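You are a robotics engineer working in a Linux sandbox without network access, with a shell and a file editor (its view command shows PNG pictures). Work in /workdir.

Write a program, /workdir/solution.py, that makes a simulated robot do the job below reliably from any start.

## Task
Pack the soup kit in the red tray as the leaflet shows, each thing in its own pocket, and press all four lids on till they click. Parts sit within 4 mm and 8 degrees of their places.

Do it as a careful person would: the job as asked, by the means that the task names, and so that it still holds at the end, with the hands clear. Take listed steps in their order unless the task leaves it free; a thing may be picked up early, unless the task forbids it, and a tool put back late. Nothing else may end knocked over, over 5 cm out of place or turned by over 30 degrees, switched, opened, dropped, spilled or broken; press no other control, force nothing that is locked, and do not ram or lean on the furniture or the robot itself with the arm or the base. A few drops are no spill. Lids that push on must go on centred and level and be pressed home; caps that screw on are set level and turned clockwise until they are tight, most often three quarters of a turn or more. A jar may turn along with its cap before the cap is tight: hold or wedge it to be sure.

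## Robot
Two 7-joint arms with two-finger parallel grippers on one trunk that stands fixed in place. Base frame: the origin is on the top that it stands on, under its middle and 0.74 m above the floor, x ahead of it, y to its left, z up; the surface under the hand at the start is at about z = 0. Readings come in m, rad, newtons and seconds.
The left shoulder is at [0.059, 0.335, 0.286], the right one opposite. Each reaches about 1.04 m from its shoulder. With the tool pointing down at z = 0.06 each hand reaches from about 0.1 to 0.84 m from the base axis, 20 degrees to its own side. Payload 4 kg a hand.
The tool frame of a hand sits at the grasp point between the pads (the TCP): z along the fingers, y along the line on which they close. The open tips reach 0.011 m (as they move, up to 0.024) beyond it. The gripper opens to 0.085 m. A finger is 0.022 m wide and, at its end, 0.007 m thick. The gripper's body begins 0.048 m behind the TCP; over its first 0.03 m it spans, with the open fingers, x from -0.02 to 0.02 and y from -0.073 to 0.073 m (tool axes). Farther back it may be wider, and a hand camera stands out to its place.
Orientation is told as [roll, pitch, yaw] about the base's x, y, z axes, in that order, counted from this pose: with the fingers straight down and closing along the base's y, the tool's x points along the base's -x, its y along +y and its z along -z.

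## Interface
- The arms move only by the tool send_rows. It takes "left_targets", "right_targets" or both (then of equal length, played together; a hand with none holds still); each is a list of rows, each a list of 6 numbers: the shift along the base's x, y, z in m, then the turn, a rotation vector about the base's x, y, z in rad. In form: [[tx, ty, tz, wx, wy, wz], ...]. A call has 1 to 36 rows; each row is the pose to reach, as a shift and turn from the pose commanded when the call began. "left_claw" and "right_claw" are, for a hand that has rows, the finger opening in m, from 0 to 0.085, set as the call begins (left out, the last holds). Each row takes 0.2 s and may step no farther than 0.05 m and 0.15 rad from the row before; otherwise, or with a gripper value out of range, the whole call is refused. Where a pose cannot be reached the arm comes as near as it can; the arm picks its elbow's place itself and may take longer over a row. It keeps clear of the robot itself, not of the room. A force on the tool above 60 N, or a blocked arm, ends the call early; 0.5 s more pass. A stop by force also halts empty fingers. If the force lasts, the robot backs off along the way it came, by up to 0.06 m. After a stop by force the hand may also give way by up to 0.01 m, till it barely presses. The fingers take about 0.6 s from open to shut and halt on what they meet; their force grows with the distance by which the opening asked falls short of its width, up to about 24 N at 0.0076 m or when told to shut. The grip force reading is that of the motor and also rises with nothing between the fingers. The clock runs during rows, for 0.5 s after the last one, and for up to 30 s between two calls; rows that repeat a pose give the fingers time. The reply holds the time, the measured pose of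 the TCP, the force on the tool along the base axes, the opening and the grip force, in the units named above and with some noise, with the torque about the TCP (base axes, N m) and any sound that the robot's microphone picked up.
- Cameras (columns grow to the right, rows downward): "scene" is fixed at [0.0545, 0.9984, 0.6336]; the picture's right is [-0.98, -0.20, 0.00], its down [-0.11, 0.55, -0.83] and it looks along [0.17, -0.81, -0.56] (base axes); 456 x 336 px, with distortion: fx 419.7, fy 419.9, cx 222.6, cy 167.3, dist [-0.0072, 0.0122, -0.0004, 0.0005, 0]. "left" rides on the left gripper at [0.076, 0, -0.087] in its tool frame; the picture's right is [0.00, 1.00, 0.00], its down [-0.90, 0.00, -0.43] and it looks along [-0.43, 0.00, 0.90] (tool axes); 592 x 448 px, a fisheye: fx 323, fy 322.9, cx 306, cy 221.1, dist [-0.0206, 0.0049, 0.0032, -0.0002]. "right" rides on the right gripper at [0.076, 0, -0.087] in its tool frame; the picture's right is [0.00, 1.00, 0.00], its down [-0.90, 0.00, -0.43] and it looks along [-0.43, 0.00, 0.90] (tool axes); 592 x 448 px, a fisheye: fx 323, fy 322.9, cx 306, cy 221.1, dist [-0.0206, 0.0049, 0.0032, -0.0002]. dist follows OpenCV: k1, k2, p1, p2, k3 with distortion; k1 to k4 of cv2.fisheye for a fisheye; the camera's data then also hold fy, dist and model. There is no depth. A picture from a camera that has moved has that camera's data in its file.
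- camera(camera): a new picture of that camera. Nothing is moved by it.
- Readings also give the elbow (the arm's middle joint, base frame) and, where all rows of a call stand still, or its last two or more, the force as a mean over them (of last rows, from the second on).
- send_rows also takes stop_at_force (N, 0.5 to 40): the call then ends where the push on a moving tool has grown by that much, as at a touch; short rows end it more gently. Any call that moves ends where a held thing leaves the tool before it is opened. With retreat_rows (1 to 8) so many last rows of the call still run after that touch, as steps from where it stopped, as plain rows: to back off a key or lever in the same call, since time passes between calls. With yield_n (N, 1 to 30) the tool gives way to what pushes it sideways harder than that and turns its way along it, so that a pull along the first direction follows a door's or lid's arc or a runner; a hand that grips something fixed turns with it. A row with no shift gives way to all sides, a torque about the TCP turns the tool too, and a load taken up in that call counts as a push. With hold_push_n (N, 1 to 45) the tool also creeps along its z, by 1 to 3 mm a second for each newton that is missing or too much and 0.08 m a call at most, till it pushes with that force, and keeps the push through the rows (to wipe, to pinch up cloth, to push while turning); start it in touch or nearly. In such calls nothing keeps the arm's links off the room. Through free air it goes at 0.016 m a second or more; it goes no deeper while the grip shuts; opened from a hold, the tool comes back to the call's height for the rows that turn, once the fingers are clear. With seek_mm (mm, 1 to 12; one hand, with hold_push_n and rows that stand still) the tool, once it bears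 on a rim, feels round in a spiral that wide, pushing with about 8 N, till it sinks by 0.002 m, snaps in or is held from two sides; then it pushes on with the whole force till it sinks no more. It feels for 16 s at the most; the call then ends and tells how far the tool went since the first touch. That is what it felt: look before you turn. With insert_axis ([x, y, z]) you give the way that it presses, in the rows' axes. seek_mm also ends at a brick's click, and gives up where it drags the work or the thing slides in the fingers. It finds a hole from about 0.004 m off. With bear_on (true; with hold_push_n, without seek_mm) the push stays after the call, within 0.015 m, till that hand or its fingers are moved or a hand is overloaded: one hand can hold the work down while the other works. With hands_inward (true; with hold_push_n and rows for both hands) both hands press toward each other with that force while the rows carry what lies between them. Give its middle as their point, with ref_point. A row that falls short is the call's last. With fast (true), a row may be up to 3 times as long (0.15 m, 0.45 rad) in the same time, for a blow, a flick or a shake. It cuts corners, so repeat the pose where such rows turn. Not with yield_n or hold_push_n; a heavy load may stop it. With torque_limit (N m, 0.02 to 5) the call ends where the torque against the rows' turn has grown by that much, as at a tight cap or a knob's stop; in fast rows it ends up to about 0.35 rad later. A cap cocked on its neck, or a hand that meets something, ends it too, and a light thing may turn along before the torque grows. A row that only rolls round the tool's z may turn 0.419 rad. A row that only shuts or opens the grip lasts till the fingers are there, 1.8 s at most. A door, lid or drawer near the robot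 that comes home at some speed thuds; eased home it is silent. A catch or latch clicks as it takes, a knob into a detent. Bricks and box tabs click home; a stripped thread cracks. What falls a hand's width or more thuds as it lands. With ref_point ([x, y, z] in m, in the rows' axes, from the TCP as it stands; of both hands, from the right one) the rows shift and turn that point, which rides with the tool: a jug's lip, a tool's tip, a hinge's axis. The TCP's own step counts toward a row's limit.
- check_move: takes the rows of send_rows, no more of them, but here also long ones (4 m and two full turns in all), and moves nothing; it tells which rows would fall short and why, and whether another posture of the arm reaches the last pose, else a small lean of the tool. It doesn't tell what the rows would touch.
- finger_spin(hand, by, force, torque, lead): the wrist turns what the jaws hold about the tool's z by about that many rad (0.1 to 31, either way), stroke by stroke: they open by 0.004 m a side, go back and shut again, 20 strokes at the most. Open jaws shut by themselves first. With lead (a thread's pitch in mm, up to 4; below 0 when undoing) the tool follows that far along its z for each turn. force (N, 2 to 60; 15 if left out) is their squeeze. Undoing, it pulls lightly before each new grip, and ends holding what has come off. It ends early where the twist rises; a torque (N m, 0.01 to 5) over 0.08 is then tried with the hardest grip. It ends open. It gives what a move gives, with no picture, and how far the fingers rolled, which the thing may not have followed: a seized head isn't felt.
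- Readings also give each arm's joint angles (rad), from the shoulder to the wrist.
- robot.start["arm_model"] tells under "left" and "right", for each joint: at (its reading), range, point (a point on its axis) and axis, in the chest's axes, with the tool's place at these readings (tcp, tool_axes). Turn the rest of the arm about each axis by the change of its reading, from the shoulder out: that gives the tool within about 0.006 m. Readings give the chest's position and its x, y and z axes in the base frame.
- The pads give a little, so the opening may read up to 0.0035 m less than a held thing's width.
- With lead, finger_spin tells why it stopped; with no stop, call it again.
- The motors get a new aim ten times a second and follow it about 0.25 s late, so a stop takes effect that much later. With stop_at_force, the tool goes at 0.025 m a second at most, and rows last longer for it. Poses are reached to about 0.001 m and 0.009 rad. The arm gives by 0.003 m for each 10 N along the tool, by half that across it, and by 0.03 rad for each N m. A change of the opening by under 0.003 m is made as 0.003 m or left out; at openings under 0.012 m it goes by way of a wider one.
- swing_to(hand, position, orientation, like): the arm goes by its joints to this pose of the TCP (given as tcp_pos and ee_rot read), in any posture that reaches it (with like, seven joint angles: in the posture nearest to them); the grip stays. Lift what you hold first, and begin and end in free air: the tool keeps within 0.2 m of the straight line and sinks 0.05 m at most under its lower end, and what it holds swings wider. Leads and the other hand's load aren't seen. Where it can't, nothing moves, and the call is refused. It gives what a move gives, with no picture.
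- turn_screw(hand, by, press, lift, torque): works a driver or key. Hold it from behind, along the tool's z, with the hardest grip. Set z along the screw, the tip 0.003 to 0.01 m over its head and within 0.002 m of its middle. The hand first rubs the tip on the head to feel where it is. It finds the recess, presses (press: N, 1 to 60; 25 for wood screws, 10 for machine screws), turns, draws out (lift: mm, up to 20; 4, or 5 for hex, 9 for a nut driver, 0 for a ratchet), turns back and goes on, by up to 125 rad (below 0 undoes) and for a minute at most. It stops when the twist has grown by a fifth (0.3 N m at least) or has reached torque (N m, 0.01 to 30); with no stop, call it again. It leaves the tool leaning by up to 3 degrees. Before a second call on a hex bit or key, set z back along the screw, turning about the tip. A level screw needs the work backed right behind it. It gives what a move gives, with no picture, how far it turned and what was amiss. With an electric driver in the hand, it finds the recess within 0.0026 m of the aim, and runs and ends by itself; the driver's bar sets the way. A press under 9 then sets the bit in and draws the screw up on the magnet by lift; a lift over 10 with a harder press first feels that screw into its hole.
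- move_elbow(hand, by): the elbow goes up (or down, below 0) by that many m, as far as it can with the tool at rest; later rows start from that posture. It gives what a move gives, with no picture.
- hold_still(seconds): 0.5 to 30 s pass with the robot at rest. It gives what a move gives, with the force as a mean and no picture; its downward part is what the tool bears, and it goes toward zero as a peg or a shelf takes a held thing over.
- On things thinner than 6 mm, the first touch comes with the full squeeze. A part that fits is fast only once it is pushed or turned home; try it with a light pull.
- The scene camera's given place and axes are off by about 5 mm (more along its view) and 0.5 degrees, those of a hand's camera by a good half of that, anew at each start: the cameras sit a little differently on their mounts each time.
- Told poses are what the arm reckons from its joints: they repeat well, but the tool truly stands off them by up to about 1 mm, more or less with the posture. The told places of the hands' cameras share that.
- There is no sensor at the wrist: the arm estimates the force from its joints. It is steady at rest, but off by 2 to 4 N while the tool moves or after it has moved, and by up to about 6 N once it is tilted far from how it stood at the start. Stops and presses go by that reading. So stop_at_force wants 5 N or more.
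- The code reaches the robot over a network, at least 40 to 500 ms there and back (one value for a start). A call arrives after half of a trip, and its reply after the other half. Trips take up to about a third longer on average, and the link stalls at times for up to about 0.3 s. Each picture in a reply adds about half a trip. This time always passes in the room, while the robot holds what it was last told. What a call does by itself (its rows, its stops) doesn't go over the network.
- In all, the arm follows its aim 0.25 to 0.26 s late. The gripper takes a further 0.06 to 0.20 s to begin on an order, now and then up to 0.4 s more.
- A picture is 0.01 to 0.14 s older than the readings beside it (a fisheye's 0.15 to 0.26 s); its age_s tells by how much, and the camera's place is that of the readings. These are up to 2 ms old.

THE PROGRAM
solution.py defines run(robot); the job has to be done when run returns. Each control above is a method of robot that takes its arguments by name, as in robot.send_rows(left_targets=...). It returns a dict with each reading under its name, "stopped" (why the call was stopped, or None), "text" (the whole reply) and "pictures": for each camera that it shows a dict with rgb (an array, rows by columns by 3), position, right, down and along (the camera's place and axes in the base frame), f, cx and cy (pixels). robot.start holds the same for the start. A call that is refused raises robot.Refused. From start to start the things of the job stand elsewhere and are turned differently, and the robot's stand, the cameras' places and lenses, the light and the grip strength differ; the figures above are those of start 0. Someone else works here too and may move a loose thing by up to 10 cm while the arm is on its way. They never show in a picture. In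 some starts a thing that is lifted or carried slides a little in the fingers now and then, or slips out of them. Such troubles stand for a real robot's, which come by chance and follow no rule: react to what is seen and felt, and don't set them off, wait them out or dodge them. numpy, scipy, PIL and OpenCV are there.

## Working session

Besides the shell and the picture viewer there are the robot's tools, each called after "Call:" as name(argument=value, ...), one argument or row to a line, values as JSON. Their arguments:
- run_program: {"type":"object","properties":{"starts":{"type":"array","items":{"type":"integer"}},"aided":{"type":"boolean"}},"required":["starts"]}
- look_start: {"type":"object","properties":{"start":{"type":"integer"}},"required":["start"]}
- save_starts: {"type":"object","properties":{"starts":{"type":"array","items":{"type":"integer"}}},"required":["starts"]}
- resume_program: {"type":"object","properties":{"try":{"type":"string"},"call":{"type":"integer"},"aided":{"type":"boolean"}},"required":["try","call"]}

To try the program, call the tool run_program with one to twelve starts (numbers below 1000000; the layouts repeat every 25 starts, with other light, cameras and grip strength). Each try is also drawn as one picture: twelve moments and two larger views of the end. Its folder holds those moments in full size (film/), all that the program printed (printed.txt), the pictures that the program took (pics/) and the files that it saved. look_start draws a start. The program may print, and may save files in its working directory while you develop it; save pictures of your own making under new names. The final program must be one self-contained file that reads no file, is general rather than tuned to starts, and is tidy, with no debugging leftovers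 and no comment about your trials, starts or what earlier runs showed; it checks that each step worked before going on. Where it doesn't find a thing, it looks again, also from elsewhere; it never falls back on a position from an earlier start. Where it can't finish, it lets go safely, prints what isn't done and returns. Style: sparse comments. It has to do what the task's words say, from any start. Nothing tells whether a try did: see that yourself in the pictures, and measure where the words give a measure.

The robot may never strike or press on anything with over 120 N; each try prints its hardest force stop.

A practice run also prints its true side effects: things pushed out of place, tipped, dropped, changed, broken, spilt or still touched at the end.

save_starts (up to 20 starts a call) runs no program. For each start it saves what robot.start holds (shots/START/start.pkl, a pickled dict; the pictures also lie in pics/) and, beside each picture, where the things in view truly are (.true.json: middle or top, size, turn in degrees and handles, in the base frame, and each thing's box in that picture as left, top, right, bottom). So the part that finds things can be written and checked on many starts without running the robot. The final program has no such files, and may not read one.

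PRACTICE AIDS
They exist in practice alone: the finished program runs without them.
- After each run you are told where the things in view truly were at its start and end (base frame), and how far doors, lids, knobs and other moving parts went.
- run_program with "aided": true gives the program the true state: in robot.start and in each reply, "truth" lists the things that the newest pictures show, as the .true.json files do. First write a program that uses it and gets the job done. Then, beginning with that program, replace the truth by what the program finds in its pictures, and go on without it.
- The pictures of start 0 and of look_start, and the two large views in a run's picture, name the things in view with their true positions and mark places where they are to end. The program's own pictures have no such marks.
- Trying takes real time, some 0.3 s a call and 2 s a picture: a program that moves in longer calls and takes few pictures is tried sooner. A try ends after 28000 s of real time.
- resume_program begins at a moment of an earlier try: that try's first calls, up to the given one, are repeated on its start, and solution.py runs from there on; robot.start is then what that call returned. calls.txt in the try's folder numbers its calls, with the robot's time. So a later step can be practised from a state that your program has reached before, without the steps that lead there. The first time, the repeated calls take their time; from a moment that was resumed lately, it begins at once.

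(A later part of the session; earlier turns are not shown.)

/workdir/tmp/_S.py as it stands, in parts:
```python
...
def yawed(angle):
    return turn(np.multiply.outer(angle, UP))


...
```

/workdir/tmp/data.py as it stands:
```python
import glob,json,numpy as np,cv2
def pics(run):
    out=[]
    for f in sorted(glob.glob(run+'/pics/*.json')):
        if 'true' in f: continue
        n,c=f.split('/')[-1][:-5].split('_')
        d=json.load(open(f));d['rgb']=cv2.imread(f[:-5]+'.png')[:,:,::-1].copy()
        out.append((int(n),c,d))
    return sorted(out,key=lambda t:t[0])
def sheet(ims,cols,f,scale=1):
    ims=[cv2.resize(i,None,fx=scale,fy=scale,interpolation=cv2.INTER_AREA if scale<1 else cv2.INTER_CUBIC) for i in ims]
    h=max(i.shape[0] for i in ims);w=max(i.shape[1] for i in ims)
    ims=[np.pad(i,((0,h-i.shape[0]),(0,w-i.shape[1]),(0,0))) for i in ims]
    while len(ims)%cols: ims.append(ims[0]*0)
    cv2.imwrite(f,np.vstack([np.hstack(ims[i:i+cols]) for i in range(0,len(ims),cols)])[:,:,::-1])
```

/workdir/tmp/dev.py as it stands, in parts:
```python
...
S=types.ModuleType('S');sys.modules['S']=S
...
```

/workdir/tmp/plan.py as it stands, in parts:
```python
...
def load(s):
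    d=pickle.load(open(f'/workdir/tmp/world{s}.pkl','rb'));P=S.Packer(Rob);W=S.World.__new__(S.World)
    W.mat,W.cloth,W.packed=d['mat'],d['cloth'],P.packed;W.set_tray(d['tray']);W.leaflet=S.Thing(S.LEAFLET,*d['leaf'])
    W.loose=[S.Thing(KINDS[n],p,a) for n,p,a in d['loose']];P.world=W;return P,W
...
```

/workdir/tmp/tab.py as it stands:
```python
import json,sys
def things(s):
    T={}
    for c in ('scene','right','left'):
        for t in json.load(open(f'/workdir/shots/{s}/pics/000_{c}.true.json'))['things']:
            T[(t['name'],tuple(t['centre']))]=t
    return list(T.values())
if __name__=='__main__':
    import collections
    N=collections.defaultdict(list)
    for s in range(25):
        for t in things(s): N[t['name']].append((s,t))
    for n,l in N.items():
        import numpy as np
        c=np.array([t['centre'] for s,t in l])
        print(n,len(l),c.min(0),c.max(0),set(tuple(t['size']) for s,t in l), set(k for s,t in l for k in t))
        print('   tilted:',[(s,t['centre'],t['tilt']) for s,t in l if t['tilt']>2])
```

```bash
cd /workdir/tmp && python3 - <<'EOF'
from dev import *
for f in glob.glob('world*.pkl'):
    d=pickle.load(open(f,'rb'));d['loose']=[(n,p,a@S.yawed(np.pi/2) if n=='tray lid' else a) for n,p,a in d['loose']];pickle.dump(d,open(f,'wb'))
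EOF
python3 plan.py v 2 | cut -c1-200 | tail -24
```

```text
   2 blue pot   [240. 230.] tilt 0 r slant 0 pc 0.0 look 0 30 off [ 0. 20.] | put [0. 0. 1.] yaw 150 slant 0 c 0.1 gap 5.0 legs 3 t 0.1
   3 pot lid    [278. -55.] tilt 0 r slant 0 pc 0.1 look 0 0 off [ 3. 19.] | put [0. 0. 0.] yaw -135 slant 0 c 0.7 gap 2.5 legs 3 t 0.4
   4 pot lid    [ 189. -102.] tilt 19 r slant 13 pc 0.2 look 0 76 off [ 0. 19.] | STAGE [290.   10.   16.2] yaw -135 slant 12 c 0.6 gap 9.8 legs 3 t 0.5
   4 pot lid    [290.  10.] tilt 0 r slant 0 pc 0.0 look 0 0 off [ 0. 19.] | put [0. 0. 0.] yaw -135 slant 0 c 0.7 gap 2.1 legs 3 t 0.2
   5 pot lid    [ 103. -227.] tilt 0 l slant 12 pc 0.0 look 0 135 off [ 0. 22.] | STAGE [290.   10.   14.5] yaw -120 slant 12 c 0.2 gap 14.0 legs 3 t 3.5
   5 pot lid    [290.  10.] tilt 0 l slant 0 pc 0.0 look 0 0 off [ 0. 21.] | put [0. 0. 0.] yaw -135 slant 0 c 0.7 gap 2.1 legs 3 t 0.3
   6 white ball [312. 407.] tilt 0 l slant 12 pc 0.0 look 0 61 off [ 0. 19.] | STAGE [340. 420.  24.] yaw -135 slant 12 c 0.1 gap 21.8 legs 3 t 1.1
   6 white ball [340. 420.] tilt 0 l slant 0 pc 0.6 look 0 45 off [-6. 19.] | put [0.  0.  1.2] yaw 135 slant 0 c 2.8 gap 1.1 legs 3 t 3.1
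   7 white ball [140. 250.] tilt 0 r slant 12 pc 0.0 look 0 135 off [ 0. 19.] | STAGE [240. 220.  24.] yaw 135 slant 12 c 0.1 gap 9.2 legs 3 t 1.8
   7 white ball [240. 220.] tilt 0 r slant 0 pc 0.0 look 0 15 off [-3. 19.] | put [0.  0.  1.2] yaw 150 slant 0 c 0.1 gap 3.8 legs 3 t 0.3
   8 white ball [138. 367.] tilt 0 r slant 24 pc 1.2 look 10 154 off [-3. 19.] | STAGE [240. 230.  24.] yaw 180 slant 24 c 0.5 gap 14.3 legs 3 t 4.1
   8 white ball [240. 230.] tilt 0 r slant 0 pc 0.0 look 0 15 off [-3. 19.] | put [0.  0.  1.2] yaw 150 slant 0 c 0.2 gap 3.8 legs 3 t 0.2
   9 black ball [240. 297.] tilt 0 r slant 0 pc 0.0 look 0 45 off [-3. 19.] | put [0.  0.  1.2] yaw 120 slant 0 c 0.2 gap 3.8 legs 3 t 0.2
  10 black ball [229. 406.] tilt 0 r slant 12 pc 0.0 look 0 150 off [ 0. 19.] | STAGE [240. 310.  24.] yaw 120 slant 12 c 0.6 gap 17.6 legs 3 t 0.9
  10 black ball [240. 310.] tilt 0 r slant 0 pc 0.0 look 0 0 off [ 0. 19.] | put [0.  0.  1.2] yaw 135 slant 0 c 0.1 gap 5.7 legs 3 t 0.1
  11 black ball [229. 482.] tilt 0 l slant 12 pc 0.1 look 0 135 off [ 0. 19.] | STAGE [340. 420.  24.] yaw -150 slant 12 c 0.1 gap 19.7 legs 3 t 1.1
  11 black ball [340. 420.] tilt 0 l slant 0 pc 0.7 look 0 60 off [ 0. 19.] | put [0.  0.  1.2] yaw -135 slant 0 c 0.1 gap 5.7 legs 3 t 0.3
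  12 tofu       [419. 342.] tilt 0 l slant 0 pc 0.0 look 0 0 off [ 0. 28.] | put [3.8 0.  5.1] yaw -90 slant 18 c 2.0 gap 3.0 legs 3 t 0.4
  13 tofu       [420. 459.] tilt 0 l slant 0 pc 0.0 look 0 0 off [ 0. 28.] | put [3.8 0.  5.1] yaw -90 slant 18 c 1.7 gap 3.0 legs 3 t 0.3
  14 dumpling   [357. 357.] tilt 0 l slant 0 pc 0.6 look 0 0 off [-3. 19.] | put [0. 0. 1.] yaw -120 slant 0 c 0.7 gap 2.3 legs 3 t 0.6
  15 dumpling   [485. 428.] tilt 0 l slant 0 pc 0.0 look 0 0 off [ 0. 19.] | put [0. 0. 1.] yaw -135 slant 0 c 0.1 gap 3.6 legs 3 t 0.0
  16 lime       [367. 499.] tilt 0 l slant 0 pc 0.0 look 0 0 off [-3. 19.] | put [0.  0.  1.2] yaw -120 slant 0 c 0.2 gap 2.9 legs 3 t 0.3
  17 egg        [486. 499.] tilt 0 l slant 0 pc 0.0 look 0 0 off [ 0. 19.] | put [ 0.  0. 27.] yaw 180 slant 0 c 6.7 gap 1.5 legs 3 t 2.2
  18 tray lid   [419. -83.] tilt 0 l slant 0 pc 0.0 look 0 0 off [ 0. 18.] | put [0. 0. 0.] yaw 90 slant 0 c 0.0 gap 17.1 legs 3 t 0.0
```

```bash
cd /workdir; ls; wc -l src/* solution.py tmp/dbg.py; ls tmp
```

```text
pics
runs
shots
solution.py
src
start0
tmp
   288 src/a_base.py
   106 src/b_hand.py
   143 src/c_things.py
   240 src/d_world.py
   187 src/e_plan.py
   356 src/f_job.py
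  1442 solution.py
   110 tmp/dbg.py
  2872 total
_S.py
a.py
b.py
ba.py
cam.py
data.py
dbg.py
det.log
det.py
dev.py
e1.py
e2.py
e3.py
e4.py
e5.py
ed.py
last.py
lib0.py
lib1.py
m0.png
m1.png
m2.png
m3.png
mk.py
mkworlds.py
mont.py
mont2.py
plan.py
src_v0
tab.py
tr.py
v.png
w1.log
w2.log
world0.pkl
world10.pkl
world17.pkl
world18.pkl
world2.pkl
world21.pkl
world22.pkl
world27.pkl
world33.pkl
world38.pkl
world44.pkl
world47.pkl
world49.pkl
world5.pkl
world8.pkl
world9.pkl
x3.npy
```

```bash
cd /workdir; cat src/a_base.py src/b_hand.py
```

```text
"""Packs the soup kit into the red tray in the leaflet's order and presses the four lids on."""
from dataclasses import dataclass, replace
from functools import lru_cache

import cv2
import numpy as np
from scipy.ndimage import distance_transform_edt, map_coordinates, maximum_filter
from scipy.optimize import least_squares
from scipy.spatial.transform import Rotation

PI = np.pi
UP = np.array([0.0, 0.0, 1.0])
DOWN_TOOL = np.diag([-1.0, 1.0, -1.0])


def turn(vector):
    return Rotation.from_rotvec(vector).as_matrix()


def yawed(angle):
    return turn(np.multiply.outer(angle, UP))


def pitched(angle):
    return turn(np.multiply.outer(angle, [0.0, 1.0, 0.0]))


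def tool_axes(yaw, pitch=0.0):
    return yawed(yaw) @ pitched(pitch) @ DOWN_TOOL


def dot(a, b):
    return np.einsum("...i,...i", a, b)


def length(v):
    return np.sqrt(dot(v, v))


def unit(v):
    return v / (length(v)[..., None] + 1e-12)


def wrap(angle, period=2 * PI):
    return (angle + period / 2) % period - period / 2


def heading(axes):
    return np.arctan2(axes[..., 1, 0], axes[..., 0, 0])


def ring(count):
    a = np.arange(count) * 2 * PI / count
    return np.c_[np.cos(a), np.sin(a), np.zeros(count)]


# ---------------------------------------------------------------- the gripper

CAMERA_AT = np.array([0.076, 0.0, -0.087])


def tip_reach(opening):
    return min(0.024, np.sqrt(0.05715 ** 2 - (opening / 2 - 0.0049) ** 2) - 0.032)


def box_points(lo, hi, step):
    axes = [np.linspace(a, b, int(np.ceil((b - a) / step)) + 1) for a, b in zip(lo, hi)]
    p = np.stack(np.meshgrid(*axes), -1).reshape(-1, 3)
    return p[(np.isclose(p, lo) | np.isclose(p, hi)).any(1)]


@lru_cache(None)
def finger_parts(opening_mm):
    """Surface points of the fingers' parts, in the tool frame."""
    half, tip = opening_mm / 2000, tip_reach(opening_mm / 1000)

    def link(a, b):
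        ends = np.linspace([0, *a], [0, *b], 7)
        return (ends[:, None] + box_points([-0.019, -0.006, -0.006], [0.019, 0.006, 0.006], 0.013)).reshape(-1, 3)

    parts = [box_points([-0.011, half, tip - 0.038], [0.011, half + 0.0075, tip], 0.0045),
             box_points([-0.0075, half + 0.0075, tip - 0.042], [0.0075, half + 0.014, tip - 0.006], 0.004),
             link((half + 0.007, tip - 0.046), (0.013, -0.078)),
             link((half + 0.026, tip - 0.052), (0.060 + half * 0.15, tip - 0.099))]
    return parts + [p * [1, -1, 1] for p in parts]


@lru_cache(None)
def fingers(*openings):
    return np.vstack([part for opening in openings for part in finger_parts(round(opening * 1000))])


PALM = box_points([-0.02, -0.04, -0.095], [0.02, 0.04, -0.048], 0.014)
BODY = np.vstack([PALM,
                  box_points([-0.057, -0.026, -0.116], [-0.03, 0.026, -0.074], 0.014),
                  box_points([0.06, -0.022, -0.115], [0.1, 0.022, -0.078], 0.014),
                  box_points([0.04, -0.046, -0.162], [0.09, 0.046, -0.138], 0.024),
                  *[ring(16) * 0.042 - UP * z for z in np.arange(0.095, 0.36, 0.035)]])


# ---------------------------------------------------------------- pictures


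MAT_COLOUR = np.array([85.0, 120.0, 96.0])
OPPONENTS = np.array([[1 / 3, 1, 0.5], [1 / 3, -1, 0.5], [1 / 3, 0, -1]], np.float32)


def sample(image, uv):
    flat = uv.reshape(-1, 2).astype(np.float32)
    rows = np.resize(flat, (-(-len(flat) // 1024), 1024, 2))
    out = cv2.remap(image, rows, None, cv2.INTER_LINEAR).reshape(-1, *image.shape[2:])
    return out[:len(flat)].reshape(uv.shape[:-1] + image.shape[2:])


def tones(rgb):
    """Brightness, red against green and yellow against blue, on a log scale."""
    return np.log(rgb + 25) @ OPPONENTS


class View:
    """A hand camera's picture, white-balanced on the mat, with the fingers masked out."""

    def __init__(self, picture, hand):
        self.hand, self.tcp, self.tool = hand, hand.pos, hand.axes
        self.told_pos = np.array(picture["position"], float)
        self.told_axes = Rotation.from_matrix([picture[k] for k in ("right", "down", "along")]).as_matrix()
        self.focal = np.array([picture["f"], picture["fy"]])
        self.centre = np.array([picture["cx"], picture["cy"]])
        self.dist = np.r_[np.array(picture["dist"])[3::-1], 1.0]
        self.mount(hand.mount)

        rgb = cv2.GaussianBlur(picture["rgb"].astype(np.float32), (0, 0), 0.8)
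        r, g, b = np.moveaxis(rgb, 2, 0)
        mat = rgb[(g > 1.3 * r) & (g > 1.12 * b) & (b > 0.85 * r) & (g > 45)]
        if len(mat) > 15000:
            hand.gain = MAT_COLOUR / np.median(mat, 0)
        self.rgb = rgb * hand.gain.astype(np.float32)
        self.redness = self.rgb[..., 0] - 1.6 * self.rgb[..., 1]
        soft = cv2.GaussianBlur(self.rgb, (0, 0), 0.6) @ OPPONENTS * np.float32([1, 2.5, 2.5])
        light = cv2.GaussianBlur(soft[..., 0], (0, 0), 8)[..., None] + 25
        self.slope = [cv2.Sobel(soft, cv2.CV_32F, *d, scale=1 / 8) / light for d in ((1, 0), (0, 1))]

        hidden = np.zeros(rgb.shape[:2], np.uint8)
        for part in finger_parts(round(hand.opening * 1000)) + [PALM]:
            uv = self.project(self.tcp + part @ self.tool.T)
            cv2.fillConvexPoly(hidden, cv2.convexHull(uv.astype(np.int32)), 1)
        v, u = np.indices(hidden.shape)
        hidden[np.hypot(u - self.centre[0], v - self.centre[1]) > 325] = 1
        hidden[[0, -1]] = hidden[:, [0, -1]] = 1
        self.free = 1 - cv2.dilate(hidden, np.ones((7, 7))).astype(np.float32)

    def mount(self, error):
        self.pos = self.told_pos + error[:3] @ self.told_axes
        self.axes = turn(error[3:6]) @ self.told_axes

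    def project(self, points):
        q = (points - self.pos) @ self.axes.T
        r = np.sqrt(q[..., 0] ** 2 + q[..., 1] ** 2) + 1e-9
        angle = np.arctan2(r, q[..., 2])
        return q[..., :2] * (angle * np.polyval(self.dist, angle ** 2) / r)[..., None] * self.focal + self.centre

    def across(self, points, tangents):
        """Pixels of edge points, and the edges' normals in the picture."""
        uv = self.project(points)
        t = unit(self.project(points + 0.0005 * tangents) - uv)
        return uv, np.stack([-t[..., 1], t[..., 0]], -1)

    def colours(self, points):
        uv = self.project(points)
        return sample(self.rgb, uv), sample(self.free, uv) > 0.99


def steepness(view, points):
    ray = view.pos - points
    return (ray[..., 2] ** 2 / dot(ray, ray)) ** 5 / ray[..., 2] ** 2


class Grid:
    """A level raster over the work area."""

    def __init__(self, lo, hi, step):
        self.lo, self.step = np.array(lo, float), step
        self.xy = np.stack(np.meshgrid(*[np.arange(a, b, step) for a, b in zip(lo, hi)], indexing="ij"), -1)

    def at(self, z):
        return np.dstack([self.xy, np.broadcast_to(z, self.xy.shape[:2])])

    def mosaic(self, views, z):
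        """Mean colours at height z, steep near views counting most, and where any view reaches."""
        points = self.at(z)
        total, weight = np.zeros(points.shape), np.zeros(points.shape[:2])
        for view in views:
            rgb, free = view.colours(points)
            w = free * steepness(view, points)
            total += rgb * w[..., None]
            weight += w
        return (total / (weight[..., None] + 1e-9)).astype(np.float32), weight > 0.1

    def patches(self, mask):
        count, labels = cv2.connectedComponents(mask.astype(np.uint8))
        return [self.xy[labels == k] for k in range(1, count)]


AREA = Grid((0.02, -0.45), (0.72, 0.85), 0.002)


def rectangle(xy):
    """Middle, heading of the short side, and (short, long) size of the smallest rectangle round points."""
    middle, size, degrees = cv2.minAreaRect((xy * 1000).astype(np.float32))
    yaw = np.radians(degrees) + (PI / 2 if size[0] > size[1] else 0)
    return np.array(middle) / 1000, wrap(yaw, PI), np.sort(size) / 1000


def opened(mask, size):
    return cv2.morphologyEx(mask.astype(np.uint8), cv2.MORPH_OPEN, cv2.getStructuringElement(cv2.MORPH_ELLIPSE, (size, size)))


def closed(mask, size):
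    return cv2.morphologyEx(mask.astype(np.uint8), cv2.MORPH_CLOSE, cv2.getStructuringElement(cv2.MORPH_ELLIPSE, (size, size)))


# ---------------------------------------------------------------- the tray

MAT_TOP = 0.010
FLOOR, POCKET_TOP, RIM = MAT_TOP + 0.003, MAT_TOP + 0.011, MAT_TOP + 0.041
TRAY_HALF = np.array([0.085, 0.110])
WALL = 0.002


def placed(local, pose):
    return local @ yawed(pose[2]).T + [pose[0], pose[1], 0.0]


def tray_outline(view, pose, span):
    """Finds the rim's outer edge near where pose puts it: (tray points, pixels, normals, share found)."""
    eye = (view.pos - [pose[0], pose[1], 0]) @ yawed(pose[2])
    local, tangents = [], []
    for out in ring(4).round():
        along = np.cross(UP, out)
        reach, extent = abs(out[:2]) @ TRAY_HALF, abs(along[:2]) @ TRAY_HALF - 0.008
        if eye @ out < reach - 0.02:  # a wall seen edge-on is too thin to measure
            local.append(out * reach + UP * RIM + np.linspace(-extent, extent, 50)[:, None] * along)
            tangents.append(np.tile(along, (50, 1)))
    local, tangents = np.vstack(local), np.vstack(tangents) @ yawed(pose[2]).T
    uv, normal = view.across(placed(local, pose), tangents)
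    steps = np.arange(-span, span + 0.1, 0.25)
    line = uv[:, None] + steps[:, None] * normal[:, None]
    profile = sample(view.redness, line)
    fall = profile[:, :-4] - profile[:, 4:]
    peak = fall.argmax(1)
    w = np.clip(fall - fall.max(1, keepdims=True) / 2, 0, None) * (abs(np.arange(fall.shape[1]) - peak[:, None]) < 12)
    offset = w @ steps[2:-2] / (w.sum(1) + 1e-9)
    free = sample(view.free, line).min(1) > 0.99
    found = free & (profile[:, 0] > -20) & (profile[:, -1] < np.minimum(profile[:, 0] - 50, -30))
    return local[found], (uv + offset[:, None] * normal)[found], normal[found], found.sum() / max(free.sum(), 40)


def fit_tray(views, pose, calibrate=False):
    """Refines the tray's pose, and with calibrate the mount of the views' camera. None if it isn't there."""
    hand = views[0].hand
    start = np.r_[pose, hand.mount]
    x, free = start.copy(), len(start) if calibrate else 3

    def misses(head):
        full = np.r_[head, x[free:]]
        out = [(full - start)[:3] * 60, full[3:9] * 100, full[9:] * 10]
        for view, (local, uv, normal, _) in zip(views, outlines):
            if calibrate:
                view.mount(full[3:])
            out.append(((view.project(placed(local, full[:3])) - uv) * normal).sum(1) + full[9])
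        return np.concatenate(out)

    for span in (22, 12, 6, 5):
        outlines = [tray_outline(view, x[:3], span) for view in views]
        x[:free] = least_squares(misses, x[:free], loss="soft_l1", f_scale=0.3, x_scale=0.001).x
    if max(o[3] for o in outlines) < 0.5 or np.median(abs(misses(x[:free])[10:])) > 0.6:
        return None
    hand.mount = x[3:]
    return x[:3]


def find_tray(views):
    rgb, seen = AREA.mosaic(views, RIM - 0.015)
    for xy in AREA.patches(opened(closed(seen & (rgb[..., 0] > 1.9 * rgb[..., 1]), 5), 9)):
        middle, yaw, size = rectangle(xy)
        if (abs(size - 2 * TRAY_HALF) < 0.035).all() and len(xy) * AREA.step ** 2 > 0.82 * size.prod():
            return np.r_[middle, yaw]
    return None
# ---------------------------------------------------------------- the arms

SHOULDER = np.array([0.06, 0.33, 0.2858])
UPPER_ARM, FOREARM, WRIST = 0.4208, 0.3143, 0.3095
JOINT_LOW = np.array([-3.05, -2.19, -3.05, 0.04, -3.05, -2.04, -3.05])
JOINT_HIGH = np.array([3.05, 2.19, 3.05, 2.53, 3.05, 2.04, 3.05])


class Trouble(Exception):
    """A step did not go as planned."""


class Hand:
    def __init__(self, robot, name):
        self.robot, self.name, self.side = robot, name, 1 if name == "left" else -1
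        self.shoulder = SHOULDER * [1, self.side, 1]
        self.mount, self.gain = np.zeros(7), np.ones(3)
        self.clicked = False
        self.read(robot.start)

    def read(self, reply):
        self.pos, rpy, self.force, self.joints, self.opening = (
            np.array(reply[f"{self.name}_{key}"]) for key in ("tcp_pos", "ee_rot", "force", "joint angles", "opening"))
        self.axes = Rotation.from_euler("xyz", rpy).as_matrix() @ DOWN_TOOL
        self.clicked |= "snap" in reply["text"]
        return reply

    def posture(self, pos, axes):
        """Joint angles with the elbow up."""
        wrist = pos - WRIST * axes[:, 2] - self.shoulder
        azimuth = np.arctan2(wrist[1], wrist[0])
        bend = np.arccos(np.clip((wrist @ wrist - UPPER_ARM ** 2 - FOREARM ** 2) / (2 * UPPER_ARM * FOREARM), -1, 1))
        lean = (np.arctan2(np.hypot(*wrist[:2]), wrist[2])
                - np.arctan2(FOREARM * np.sin(bend), UPPER_ARM + FOREARM * np.cos(bend)))
        a, b, c = Rotation.from_matrix((yawed(azimuth) @ pitched(lean + bend)).T @ axes @ yawed(PI)).as_euler("ZYZ")
        if abs(a) > PI / 2:
            a, b, c = wrap(a + PI), -b, wrap(c + PI)
        return np.array([-self.side * azimuth, lean, 0, bend, self.side * a, b, self.side * c])

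    def slack(self, pos, axes):
        """How far the joints stay from their limits, the wrist from lying straight and the arm from the other one."""
        joints = self.posture(pos, axes)
        reach, other = (pos - WRIST * axes[:, 2] - self.shoulder)[:2], self.shoulder[:2] * [0, -2]
        apart = length(other - reach * np.clip(other @ reach / (reach @ reach), 0, 1))
        return min(np.min(joints - JOINT_LOW), np.min(JOINT_HIGH - joints), joints[5] - 0.2, 4 * (apart - 0.105))

    def way(self, start, end, step, turn_step=0.11):
        """Poses from start to end, turning the way round that the wrist's range allows."""
        ends = []
        for pos, axes in (start, end):
            side = np.cross(-UP, axes[:, 2])
            lean = unit(side) * np.arctan2(length(side), -axes[2, 2])
            joints = self.posture(pos, axes)
            rough = -self.side * (joints[0] + joints[6]) - PI
            ends.append(np.r_[pos, lean, rough + wrap(heading(turn(-lean) @ axes @ DOWN_TOOL) - rough)])
        d = ends[1] - ends[0]
        x = np.linspace(*ends, int(2 + max(length(d[:3]) / step, (length(d[3:6]) + abs(d[6])) / turn_step)))[1:]
        return x[:, :3], turn(x[:, 3:6]) @ yawed(x[:, 6]) @ DOWN_TOOL

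    def send(self, rows, claw=None, **options):
        """Plays rows and tells whether a touch ended them."""
        options[f"{self.name}_targets"] = rows.tolist()
        if claw is not None:
            options[f"{self.name}_claw"] = float(claw)
        stopped = self.read(self.robot.send_rows(**options))["stopped"]
        if stopped and "as much as was asked" not in stopped:
            raise Trouble(stopped)
        return bool(stopped)

    def move(self, pos, axes=None, step=0.025, **options):
        places, turns = self.way((self.pos, self.axes), (pos, self.axes if axes is None else axes), step)
        for k in range(0, len(places), 24):
            rows = np.c_[places[k:k + 24] - self.pos, Rotation.from_matrix(turns[k:k + 24] @ self.axes.T).as_rotvec()]
            if self.send(np.vstack([rows, rows[-1]]), **options):
                return False
        return True

    def settle(self, pos, axes, tolerance=0.0005):
        for _ in range(6):
            if length((self.pos - pos) * [1, 1, 0.4]) < tolerance and abs(heading(self.axes @ axes.T)) < 0.005:
                break
            self.move(pos, axes, step=0.005)

    def lower(self, pos, axes, step=0.002):
        """Feels its way to pos and tells whether it got there. A stop only counts when it repeats."""
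        for attempt in range(6):
            before = self.pos
            if self.move(pos, axes, step, stop_at_force=6) or attempt and length(self.pos - before) < 0.001:
                break
        return self.pos[2] - pos[2] < 0.0015

    def grip(self, opening):
        self.send(np.zeros((5, 6)), claw=opening)

    def swing(self, pos, axes):
        orientation = Rotation.from_matrix(axes @ DOWN_TOOL).as_euler("xyz").tolist()
        self.read(self.robot.swing_to(hand=self.name, position=pos.tolist(), orientation=orientation,
                                      like=self.posture(pos, axes).tolist()))

    def raise_elbow(self):
        if abs(self.joints[2]) > 0.3:
            self.read(self.robot.move_elbow(hand=self.name, by=0.2))

    def look(self):
        self.send(np.zeros((1, 6)))
        return View(self.robot.camera(camera=self.name)["pictures"][self.name], self)
```

```bash
cd /workdir; cat src/c_things.py src/d_world.py
```

```text
# ---------------------------------------------------------------- the things


@dataclass(eq=False)
class Kind:
    """Half sizes, the inset of rounded edges and the depths past the middle that the fingertips may reach are in mm.

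    Colours are tones of the top's middle, the top's rim and the rest.
    """
    name: str
    form: str
    half: tuple
    middle: tuple = None
    rim: tuple = None
    rest: tuple = None
    depths: tuple = (5, 3.5)
    taper: float = 1.0
    soft: bool = False
    inset: float = 0.0

    def __post_init__(self):
        self.half = np.array(self.half) / 1000
        self.width = 2 * self.half[1]
        corners = np.array([[1, 1, 0], [-1, 1, 0], [-1, -1, 0], [1, -1, 0]]) if self.form == "box" else ring(28)
        top = (corners + UP) * self.half
        foot = top * [self.taper, self.taper, -1]
        onward = np.roll(top, -1, 0) - top
        side = unit(np.cross(top - foot, -onward))
        up = np.tile(UP, (len(top), 1))
        level = 1 if self.form != "box" else 7 if self.width < 0.1 else 30
        lines = [(top, onward, up, side, level), (foot, onward * self.taper, -up, side, level),
                 (foot, top - foot, side, np.roll(side, 1, 0), int(self.half[2] / 0.003))]
        edges = [(start + run * (k + 0.5) / count, unit(run), a, b)
                 for start, run, a, b, count in lines for k in range(count)]
        self.points, self.tangents, self.face_a, self.face_b = map(np.vstack, zip(*edges))
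        self.corners = np.vstack([top, foot])
        self.visible = self.points * (1 - self.inset / 1000 / self.half)
        patches = [(top * [0.45, 0.45, 0.9], up, self.middle), (top * [0.95, 0.95, 1], up, self.rim),
                   ((top + foot + onward) / 2, side, self.rest), (foot * [0.5, 0.5, 1], -up, self.rest)]
        self.patches = [patch for patch in patches if patch[2]]


CREAM, FRIED = (5.25, 0.04, 0.1), (5.07, 0.26, 0.66)
BLACK_BALL = Kind("black ball", "ball", (14, 14, 13), (4.5, 0.01, 0.04))
WHITE_BALL = Kind("white ball", "ball", (14.2, 14.2, 13), CREAM)
LIME = Kind("lime", "ball", (13.3, 13.3, 13), (4.62, -0.32, 0.52))
EGG = Kind("egg", "ball", (11.6, 11.6, 11.5), (4.59, 0.28, 0.37))
TOFU = Kind("tofu", "box", (15, 15, 12), FRIED, rest=FRIED, depths=(2, -1, -4), soft=True, inset=1.1)
DUMPLING = Kind("dumpling", "round", (15, 15, 14), (5.15, 0.12, 0.2), (5.0, 0.08, 0.5), (5.0, 0.1, 0.58),
                depths=(5, 2, -1), taper=0.86, soft=True)
WHITE_POT = Kind("white pot", "round", (20.5, 20.5, 13), (4.64, 0.79, 0.58), (5.15, 0.03, 0.03), depths=(3, 0, -3), taper=0.85)
YELLOW_POT = Kind("yellow pot", "round", (20.5, 20.5, 13), (4.62, 0.34, 0.57), (4.88, 0.13, 0.6), depths=(3, 0, -3), taper=0.85)
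BLUE_POT = Kind("blue pot", "round", (20.5, 20.5, 13), CREAM, (4.87, -0.22, -0.3), depths=(3, 0, -3), taper=0.85)
POT_LID = Kind("pot lid", "round", (23, 23, 4.5), depths=(2.8, 1.5, 0))
HANDLE = Kind("tray lid", "box", (35, 10, 10.5), (5.3, 0, 0), depths=(6.5,))
LEAFLET = Kind("leaflet", "box", (150, 210, 1))
MAT = Kind("mat", "box", (158, 358.5, 0.1))


@dataclass(eq=False)
class Thing:
    kind: Kind
    pos: np.ndarray
    axes: np.ndarray
    score: float = 0.0

    @property
    def tilt(self):
        return np.arccos(np.clip(self.axes[2, 2], -1, 1))


def outline(kind, pos, axes, eye):
    """Edge points, tangents and weights of a thing at many poses, as seen from the eye."""
    if kind.form == "ball":
        ray = unit(pos - eye)[:, None]
        a = unit(np.cross(ray, [0.6, 0.8, 0.0]))
        b = np.cross(ray, a)
        c, s = ring(40).T[:2, :, None]
        return pos[:, None] + kind.half[0] * (a * c + b * s), b * c - a * s, np.ones((len(pos), 40))
    to_eye = (eye - pos)[:, None] @ axes - kind.points
    a, b = (dot(to_eye, face) > 0 for face in (kind.face_a, kind.face_b))
    crease = dot(kind.face_a, kind.face_b) < 0.8
    weight = (a != b) + 0.6 * ((a == b) & crease & (a | (kind is POT_LID)))
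    turned = axes.transpose(0, 2, 1)
    return pos[:, None] + kind.visible @ turned, kind.tangents @ turned, weight


def edge_match(kind, pos, axes, views):
    """How well the pictures' edges follow the outline, from 0 to 1, for many poses."""
    total, count = 0, 1e-6
    for view in views:
        points, tangents, weight = outline(kind, pos, axes, view.pos)
        used = weight > 0
        uv, normal = view.across(points[used], tangents[used])
        du, dv = (sample(slope, uv) for slope in view.slope)
        across = length(du * normal[:, :1] + dv * normal[:, 1:])
        along = length(dv * normal[:, :1] - du * normal[:, 1:])
        strength = np.zeros(weight.shape)
        strength[used] = (across - along) / (across + (0.015 if kind in (POT_LID, WHITE_BALL) else 0.03))
        weight[used] *= sample(view.free, uv)
        total, count = total + (strength * weight).sum(1), count + weight.sum(1)
    return total / np.maximum(count, 15 * len(views))


def fit(thing, views, spread, frame=np.eye(3), rest=None, rounds=9):
    """Searches round the thing's pose; spread is in mm and degrees along the frame's axes."""
    random = np.random.default_rng(0)
    sigma = np.array(spread) * np.repeat([0.001, PI / 180], 3)
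    mean, cov = np.zeros(6), np.diag(sigma ** 2)

    def poses(x):
        pos, axes = thing.pos + x[:, :3] @ frame.T, turn(x[:, 3:] @ frame.T) @ thing.axes
        if rest:
            pos[:, 2] = rest(thing.kind, pos, axes) + x[:, 2]
        return pos, axes

    for _ in range(rounds):
        x = random.multivariate_normal(mean, cov, 24 * np.count_nonzero(sigma) + 8)
        x[0] = mean
        score = edge_match(thing.kind, *poses(x), views) - 0.002 * ((x / (sigma + 1e-6)) ** 2).sum(1)
        best = x[np.argsort(-score)[:len(x) // 8]]
        mean, cov = best.mean(0), 0.25 * cov + 0.9 * np.cov(best.T)
    pos, axes = poses(mean[None])
    return Thing(thing.kind, pos[0], axes[0], edge_match(thing.kind, pos, axes, views)[0])


def colour_miss(thing, views, over=np.max):
    """How far the colours seen are from the kind's own, from 0 to 1."""
    kind, misses = thing.kind, []
    for points, normals, colour in kind.patches:
        seen = []
        for view in views:
            if kind.form == "ball":
                at, facing = thing.pos + ring(8) * kind.half * 0.55, True
            else:
                at = thing.pos + points @ thing.axes.T
                facing = normals @ thing.axes.T @ unit(view.pos - thing.pos) > 0.35
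            rgb, free = view.colours(at)
            seen += list(tones(rgb[free & facing]))
        if len(seen) > 3:
            square = (((np.array(seen) - colour) / [0.45, 0.13, 0.16]) ** 2).sum(1)
            misses.append(np.median(square / (square + 6)))
    return over(misses) if misses else 0.3 * bool(kind.patches)
# ---------------------------------------------------------------- the table

POCKETS = [(WHITE_POT, 48, 74), (YELLOW_POT, 48, 16), (BLUE_POT, 48, -42),
           (POT_LID, 48, 74), (POT_LID, 48, 16), (POT_LID, 48, -42),
           (WHITE_BALL, -60, 84), (WHITE_BALL, -60, 42), (WHITE_BALL, -60, 0),
           (BLACK_BALL, -18, 84), (BLACK_BALL, -18, 42), (BLACK_BALL, -18, 0),
           (TOFU, -58, -84), (TOFU, -58, -42), (DUMPLING, -12, -84), (DUMPLING, -12, -42),
           (LIME, 31, -86), (EGG, 65, -86), (HANDLE, 0, 0)]
SEAT_HEIGHT = {POT_LID: 0.024, HANDLE: 0.052}
COVER_HALF = np.array([0.112, 0.087, 0.0055])
POSTS = [(0.06, 0.33), (0.06, -0.33), (0.0, 0.0)]


def block(points, centre, axes, half, rounded=False):
    """Signed distance to a box, or to a cylinder round the box's z."""
    q = abs((points - centre) @ axes) - half
    if rounded:
        q = np.stack([np.hypot(q[..., 0] + half[0], q[..., 1] + half[1]) - half[0], q[..., 2]], -1)
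    return length(np.maximum(q, 0)) + np.minimum(q.max(-1), 0)


def distance_to(thing, points):
    if thing.kind.form == "ball":
        return length(points - thing.pos) - thing.kind.half[0]
    return block(points, thing.pos, thing.axes, thing.kind.half, thing.kind.form == "round")


def depth_in(xy, middle, yaw, half):
    """How far points lie inside a rectangle."""
    return (half - abs((xy[..., :2] - middle) @ yawed(yaw)[:2, :2])).min(-1)


def find_mat(views):
    """Middle, heading and half size of the green mat."""
    rgb, seen = AREA.mosaic(views, MAT_TOP)
    _, red, yellow = np.moveaxis(tones(rgb), -1, 0)
    green = AREA.at(MAT_TOP)[opened(closed(seen & (red < -0.12) & (yellow > -0.2), 3), 19) > 0][::7]
    if len(green) < 500:
        raise Trouble("the mat is not in sight")
    frames = yawed(np.radians(np.arange(-90, 90, 0.5)))
    low, high = np.percentile(green @ frames, [0.2, 99.8], axis=1)
    k = abs((high - low) / 2 - MAT.half).sum(1).argmin()
    mat = fit(Thing(MAT, frames[k] @ (low[k] + high[k]) / 2, frames[k]), views[::2], (3, 3, 0, 0, 0, 0.5))
    return mat.pos[:2], heading(mat.axes), MAT.half[:2]


class World:
    """What is known of the table: mat, tray, leaflet, cloth, the loose things and the packed ones."""

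    def __init__(self, views, tray, packed):
        self.loose, self.packed = [], packed
        self.set_tray(tray)
        self.mat = find_mat(views)
        self.leaflet = self.find_leaflet(views)

        rgb, seen = AREA.mosaic(views, 0.03)
        points = AREA.at(0.0)
        heap = seen & (tones(rgb)[..., 1] > 0.3) & (self.in_tray(points) < -0.03) & (self.to_leaflet(points) > 0.03)
        heap = opened(closed(heap, 5), 25) | closed(heap, 5) & cv2.dilate(opened(heap, 25), np.ones((21, 21)))
        self.cloth = (distance_transform_edt(1 - heap) - distance_transform_edt(heap)).astype(np.float32) * AREA.step

    def set_tray(self, pose):
        self.tray = pose
        self.seats = [Thing(kind, placed(np.array([x / 1000, y / 1000, FLOOR + SEAT_HEIGHT.get(kind, kind.half[2])]), pose),
                            yawed(pose[2] + PI / 2)) for kind, x, y in POCKETS]

    def find_leaflet(self, views):
        middle, yaw, half = self.mat
        lean = pitched(-PI / 3)
        x, y, turned = (a.ravel() for a in np.meshgrid(np.arange(0, 0.035, 0.003), np.arange(-0.1, 0.1, 0.002),
                                                       yaw + np.array([-0.04, -0.02, 0, 0.02, 0.04])))
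        axes = yawed(turned) @ lean
        pos = placed(np.c_[half[0] + x, y, 0 * x], [*middle, yaw]) + axes[:, :, 0] * LEAFLET.half[0] + UP * 0.003
        best = edge_match(LEAFLET, pos, axes, views[::2]).argmax()
        return Thing(LEAFLET, pos[best], axes[best])

    def to_leaflet(self, points):
        depth = 0.08
        sheet = self.leaflet
        return block(points, sheet.pos - depth * sheet.axes[:, 2], sheet.axes, LEAFLET.half + [0, 0.002, depth])

    def to_fixtures(self, points):
        cloth = map_coordinates(self.cloth, np.moveaxis(points[..., :2] - AREA.lo, -1, 0) / AREA.step, order=1, mode="nearest")
        z = points[..., 2]
        posts = [length(points[..., :2] - xy) - 0.05 for xy in POSTS]
        return np.min([self.to_leaflet(points), np.maximum(cloth + 0.25 * (z - 0.03), z - 0.13), *posts], 0)

    def in_tray(self, points):
        return depth_in(points, self.tray[:2], self.tray[2], TRAY_HALF)

    def ground(self, points, margin=0.0, floor=FLOOR):
        z = np.where(self.in_tray(points) > 0, floor, MAT_TOP * (depth_in(points, *self.mat) > -margin))
        for handle in self.of(HANDLE):
            on_top = depth_in(points, handle.pos[:2], heading(handle.axes), COVER_HALF[:2]) > -margin
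            z = np.where(on_top, handle.pos[2] - HANDLE.half[2], z)
        return z

    def rest(self, kind, pos, axes):
        """Heights at which things at these places and turns lie on the ground."""
        if kind.form == "ball":
            return self.ground(pos, 0.005) + kind.half[2]
        if kind is HANDLE:
            return MAT_TOP + 2 * COVER_HALF[2] + kind.half[2]
        points = kind.points @ np.swapaxes(axes, -1, -2)
        return (self.ground(pos[..., None, :] + points, -0.001) - points[..., 2]).max(-1)

    def of(self, kind):
        return [thing for thing in self.loose if thing.kind is kind]

    def things(self):
        return self.loose + [self.seats[index] for index in self.packed]

    def height_of(self, points):
        return np.min(points[:, 2] - self.ground(points, 0.003, POCKET_TOP))

    def room_round(self, points, without=None):
        """Least distance of points from the tray's walls and from the things."""
        low = points[points[:, 2] < 0.085]
        if not len(low):
            return 0.03
        middle = low[low[:, 2].argmin()]
        depth = self.in_tray(low)
        wall = np.maximum(depth - WALL if self.in_tray(middle) > 0 else -depth, low[:, 2] - RIM)
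        near = [thing for thing in self.things() if thing is not without and length(thing.pos - middle) < 0.14]
        return min([wall.min()] + [distance_to(thing, low).min() for thing in near])

    def free_spots(self, near):
        """A few clear places on the mat, the handiest first."""
        points = AREA.at(MAT_TOP + 0.01)[::5, ::5].reshape(-1, 3)
        gaps = [depth_in(points, *self.mat) + 0.01, -self.in_tray(points), self.to_fixtures(points) - 0.04]
        gaps += [distance_to(thing, points) for thing in self.loose if thing is not near]
        gaps += [0.01 - depth_in(points, handle.pos[:2], heading(handle.axes), COVER_HALF[:2]) for handle in self.of(HANDLE)]
        reach = np.array([length(points[:, :2] - SHOULDER[:2] * [1, side]) for side in (1, -1)])
        cost = (length(points - near.pos) + length(points[:, :2] - self.tray[:2]) + abs(points[:, 0] - 0.36)
                - 25 * np.minimum(np.min(gaps, 0), 0.05) + (abs(reach - 0.48).min(0) > 0.19))
        spots = []
        for _ in range(3):
            spots.append(points[cost.argmin()])
            cost[length(points - spots[-1]) < 0.05] = np.inf
        return spots

    def best_views(self, views, pos, count=4):
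        """The nearest and steepest views with a clear sight of a place."""
        def worth(view):
            sight = np.linspace(pos, view.pos, 24)[3:]
            in_view = view.colours(pos + ring(8) * 0.024)[1].mean() - 0.7
            return in_view * unit(view.pos - pos)[2] ** 2 / length(view.pos - pos) * (self.to_fixtures(sight).min() > 0.01)

        return [view for view in sorted(views, key=worth, reverse=True)[:count] if worth(view) > 0]

    def spots(self, views, grid, height, shapes):
        """Places where the views show one of the level outlines at this height, the clearest first."""
        points = grid.at(cv2.blur(self.ground(grid.at(0.0)), (7, 7)) + height)
        total, weight = 0j, 0.1
        for view in views:
            rgb, free = view.colours(points)
            dx, dy = np.gradient(tones(rgb), axis=(0, 1))
            doubled = dot(dx + 1j * dy, dx + 1j * dy)
            w = cv2.erode(free.astype(np.float32), None) * steepness(view, points)
            total, weight = total + w * doubled / (abs(doubled) + 0.02 ** 2), weight + w
        scores = []
        for kind, yaw in shapes:
            patch = Grid((-0.04, -0.04), (0.041, 0.041), grid.step).at(0.0)
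            distance = block(patch, 0, yawed(yaw), kind.half + UP, kind.form != "box")
            dx, dy = np.gradient(distance)
            kernel = np.exp(-(distance / 0.002) ** 2 + 2j * np.arctan2(dy, dx))
            scores.append(sum(cv2.filter2D(part(total / weight), -1, part(kernel) / abs(kernel).sum())
                              for part in (np.real, np.imag)))
        score = np.max(scores, 0)
        peaks = (score == maximum_filter(score, 15)) & (score > 0.36) & (self.to_fixtures(points) > 0.005)
        order = np.argsort(-score[peaks])
        return points[peaks][order], np.argmax(scores, 0)[peaks][order]

    def find_handle(self, views, grid):
        shapes = [(HANDLE, yaw) for yaw in np.arange(-8, 8) * PI / 16]
        guesses = [self.judge(Thing(HANDLE, spot, yawed(shapes[k][1])), self.best_views(views, spot), (3, 3, 0, 0, 0, 4))
                   for spot, k in zip(*self.spots(views, grid, 0.03, shapes))
                   if self.in_tray(spot) < -0.04 and self.best_views(views, spot)]
        return [handle for handle in sorted(guesses, key=by_score)[-1:] if handle.score > 0.3]

    def judge(self, thing, views, spread, resting=True, doubt=0.0):
        thing = fit(thing, views, spread, rest=resting and self.rest)
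        thing.score -= 0.6 * colour_miss(thing, views) + doubt
        return thing

    def identify(self, kind, spot, views):
        """The best pose of this kind of thing near a spot: flat, leaning on an edge, or on its side."""
        def posed(axes):
            return Thing(kind, np.r_[spot[:2], self.rest(kind, spot, axes)], axes)

        rough = [colour_miss(posed(axes), views, np.min) for axes in [np.eye(3), pitched(PI)][:1 + kind.soft]]
        if min(rough) > 0.5:
            return Thing(kind, spot, np.eye(3), -1)
        spin = 12 * (kind.form == "box")
        starts = yawed(np.arange(4) * PI / 8) if spin else [np.eye(3)]
        best = max((self.judge(posed(axes), views, (3, 3, 0, 0, 0, spin)) for axes in starts), key=by_score)
        if self.in_tray(spot) > 0:
            lean = 10 * (kind.form != "ball")
            raised = [replace(posed(axes), pos=best.pos + 0.007 * UP) for axes in starts]
            best = max([best] + [self.judge(thing, views, (3, 3, 5, lean, lean, spin), False, 0.03) for thing in raised], key=by_score)
            best.score -= 0.3 * (kind is POT_LID)  # an empty pocket looks much like a clear lid
        if kind.form == "ball":
            return best
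        rim = ring(24) * (length(kind.corners[0, :2]) + 0.004)
        heights = self.ground(best.pos + rim)
        others = []
        if np.ptp(heights) > 0.005:
            lean = turn(0.4 * unit(np.cross((heights - heights.mean()) @ rim, UP)))
            others += [self.judge(posed(lean @ axes), views, (3, 3, 2.5, 7, 7, spin)) for axes in starts]
            others.append(self.judge(best, views, (2, 2, 6, 0, 0, 0)))
        if kind.soft and best.score < 0.5:
            others += [self.judge(posed(yawed(a) @ pitched(PI / 2)), views, (3, 3, 0, 0, 0, 15)) for a in np.arange(8) * PI / 4]
            others.append(self.judge(posed(pitched(PI) @ best.axes), views, (3, 3, 0, 0, 0, spin)))
        return max([best] + [replace(thing, score=thing.score - 0.02 - 0.08 * (thing.tilt > 3)) for thing in others], key=by_score)

    def detect(self, views, grid, kinds):
        """The things that the views show in the grid, at most as many as are listed in kinds."""
        spots = []
        for spot in np.vstack([self.spots(views, grid, height, [(kind, 0) for kind in pair])[0]
                               for height, pair in ((0.024, (DUMPLING, BLUE_POT)), (0.011, (LIME, POT_LID)))]):
            if all(length(spot[:2] - other[:2]) > 0.006 for other, _ in spots):
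                spots.append((spot, self.best_views(views, spot)))
        found, kinds = [], list(kinds)

        def free(pos):
            return all(distance_to(thing, pos) > 0.007 for thing in found + self.things())

        # A filling can pass for a white ball and any round thing for a lid, so these come last.
        for group in ([k for k in dict.fromkeys(kinds) if k not in (WHITE_BALL, POT_LID)], [WHITE_BALL], [POT_LID]):
            guesses = [self.identify(kind, spot, near) for spot, near in spots if near and free(spot)
                       for kind in group if kind in kinds]
            for thing in sorted(guesses, key=by_score, reverse=True):
                if thing.kind in kinds and thing.score > 0.25 and free(thing.pos):
                    kinds.remove(thing.kind)
                    found.append(thing)
        return found


def by_score(thing):
    return thing.score
```

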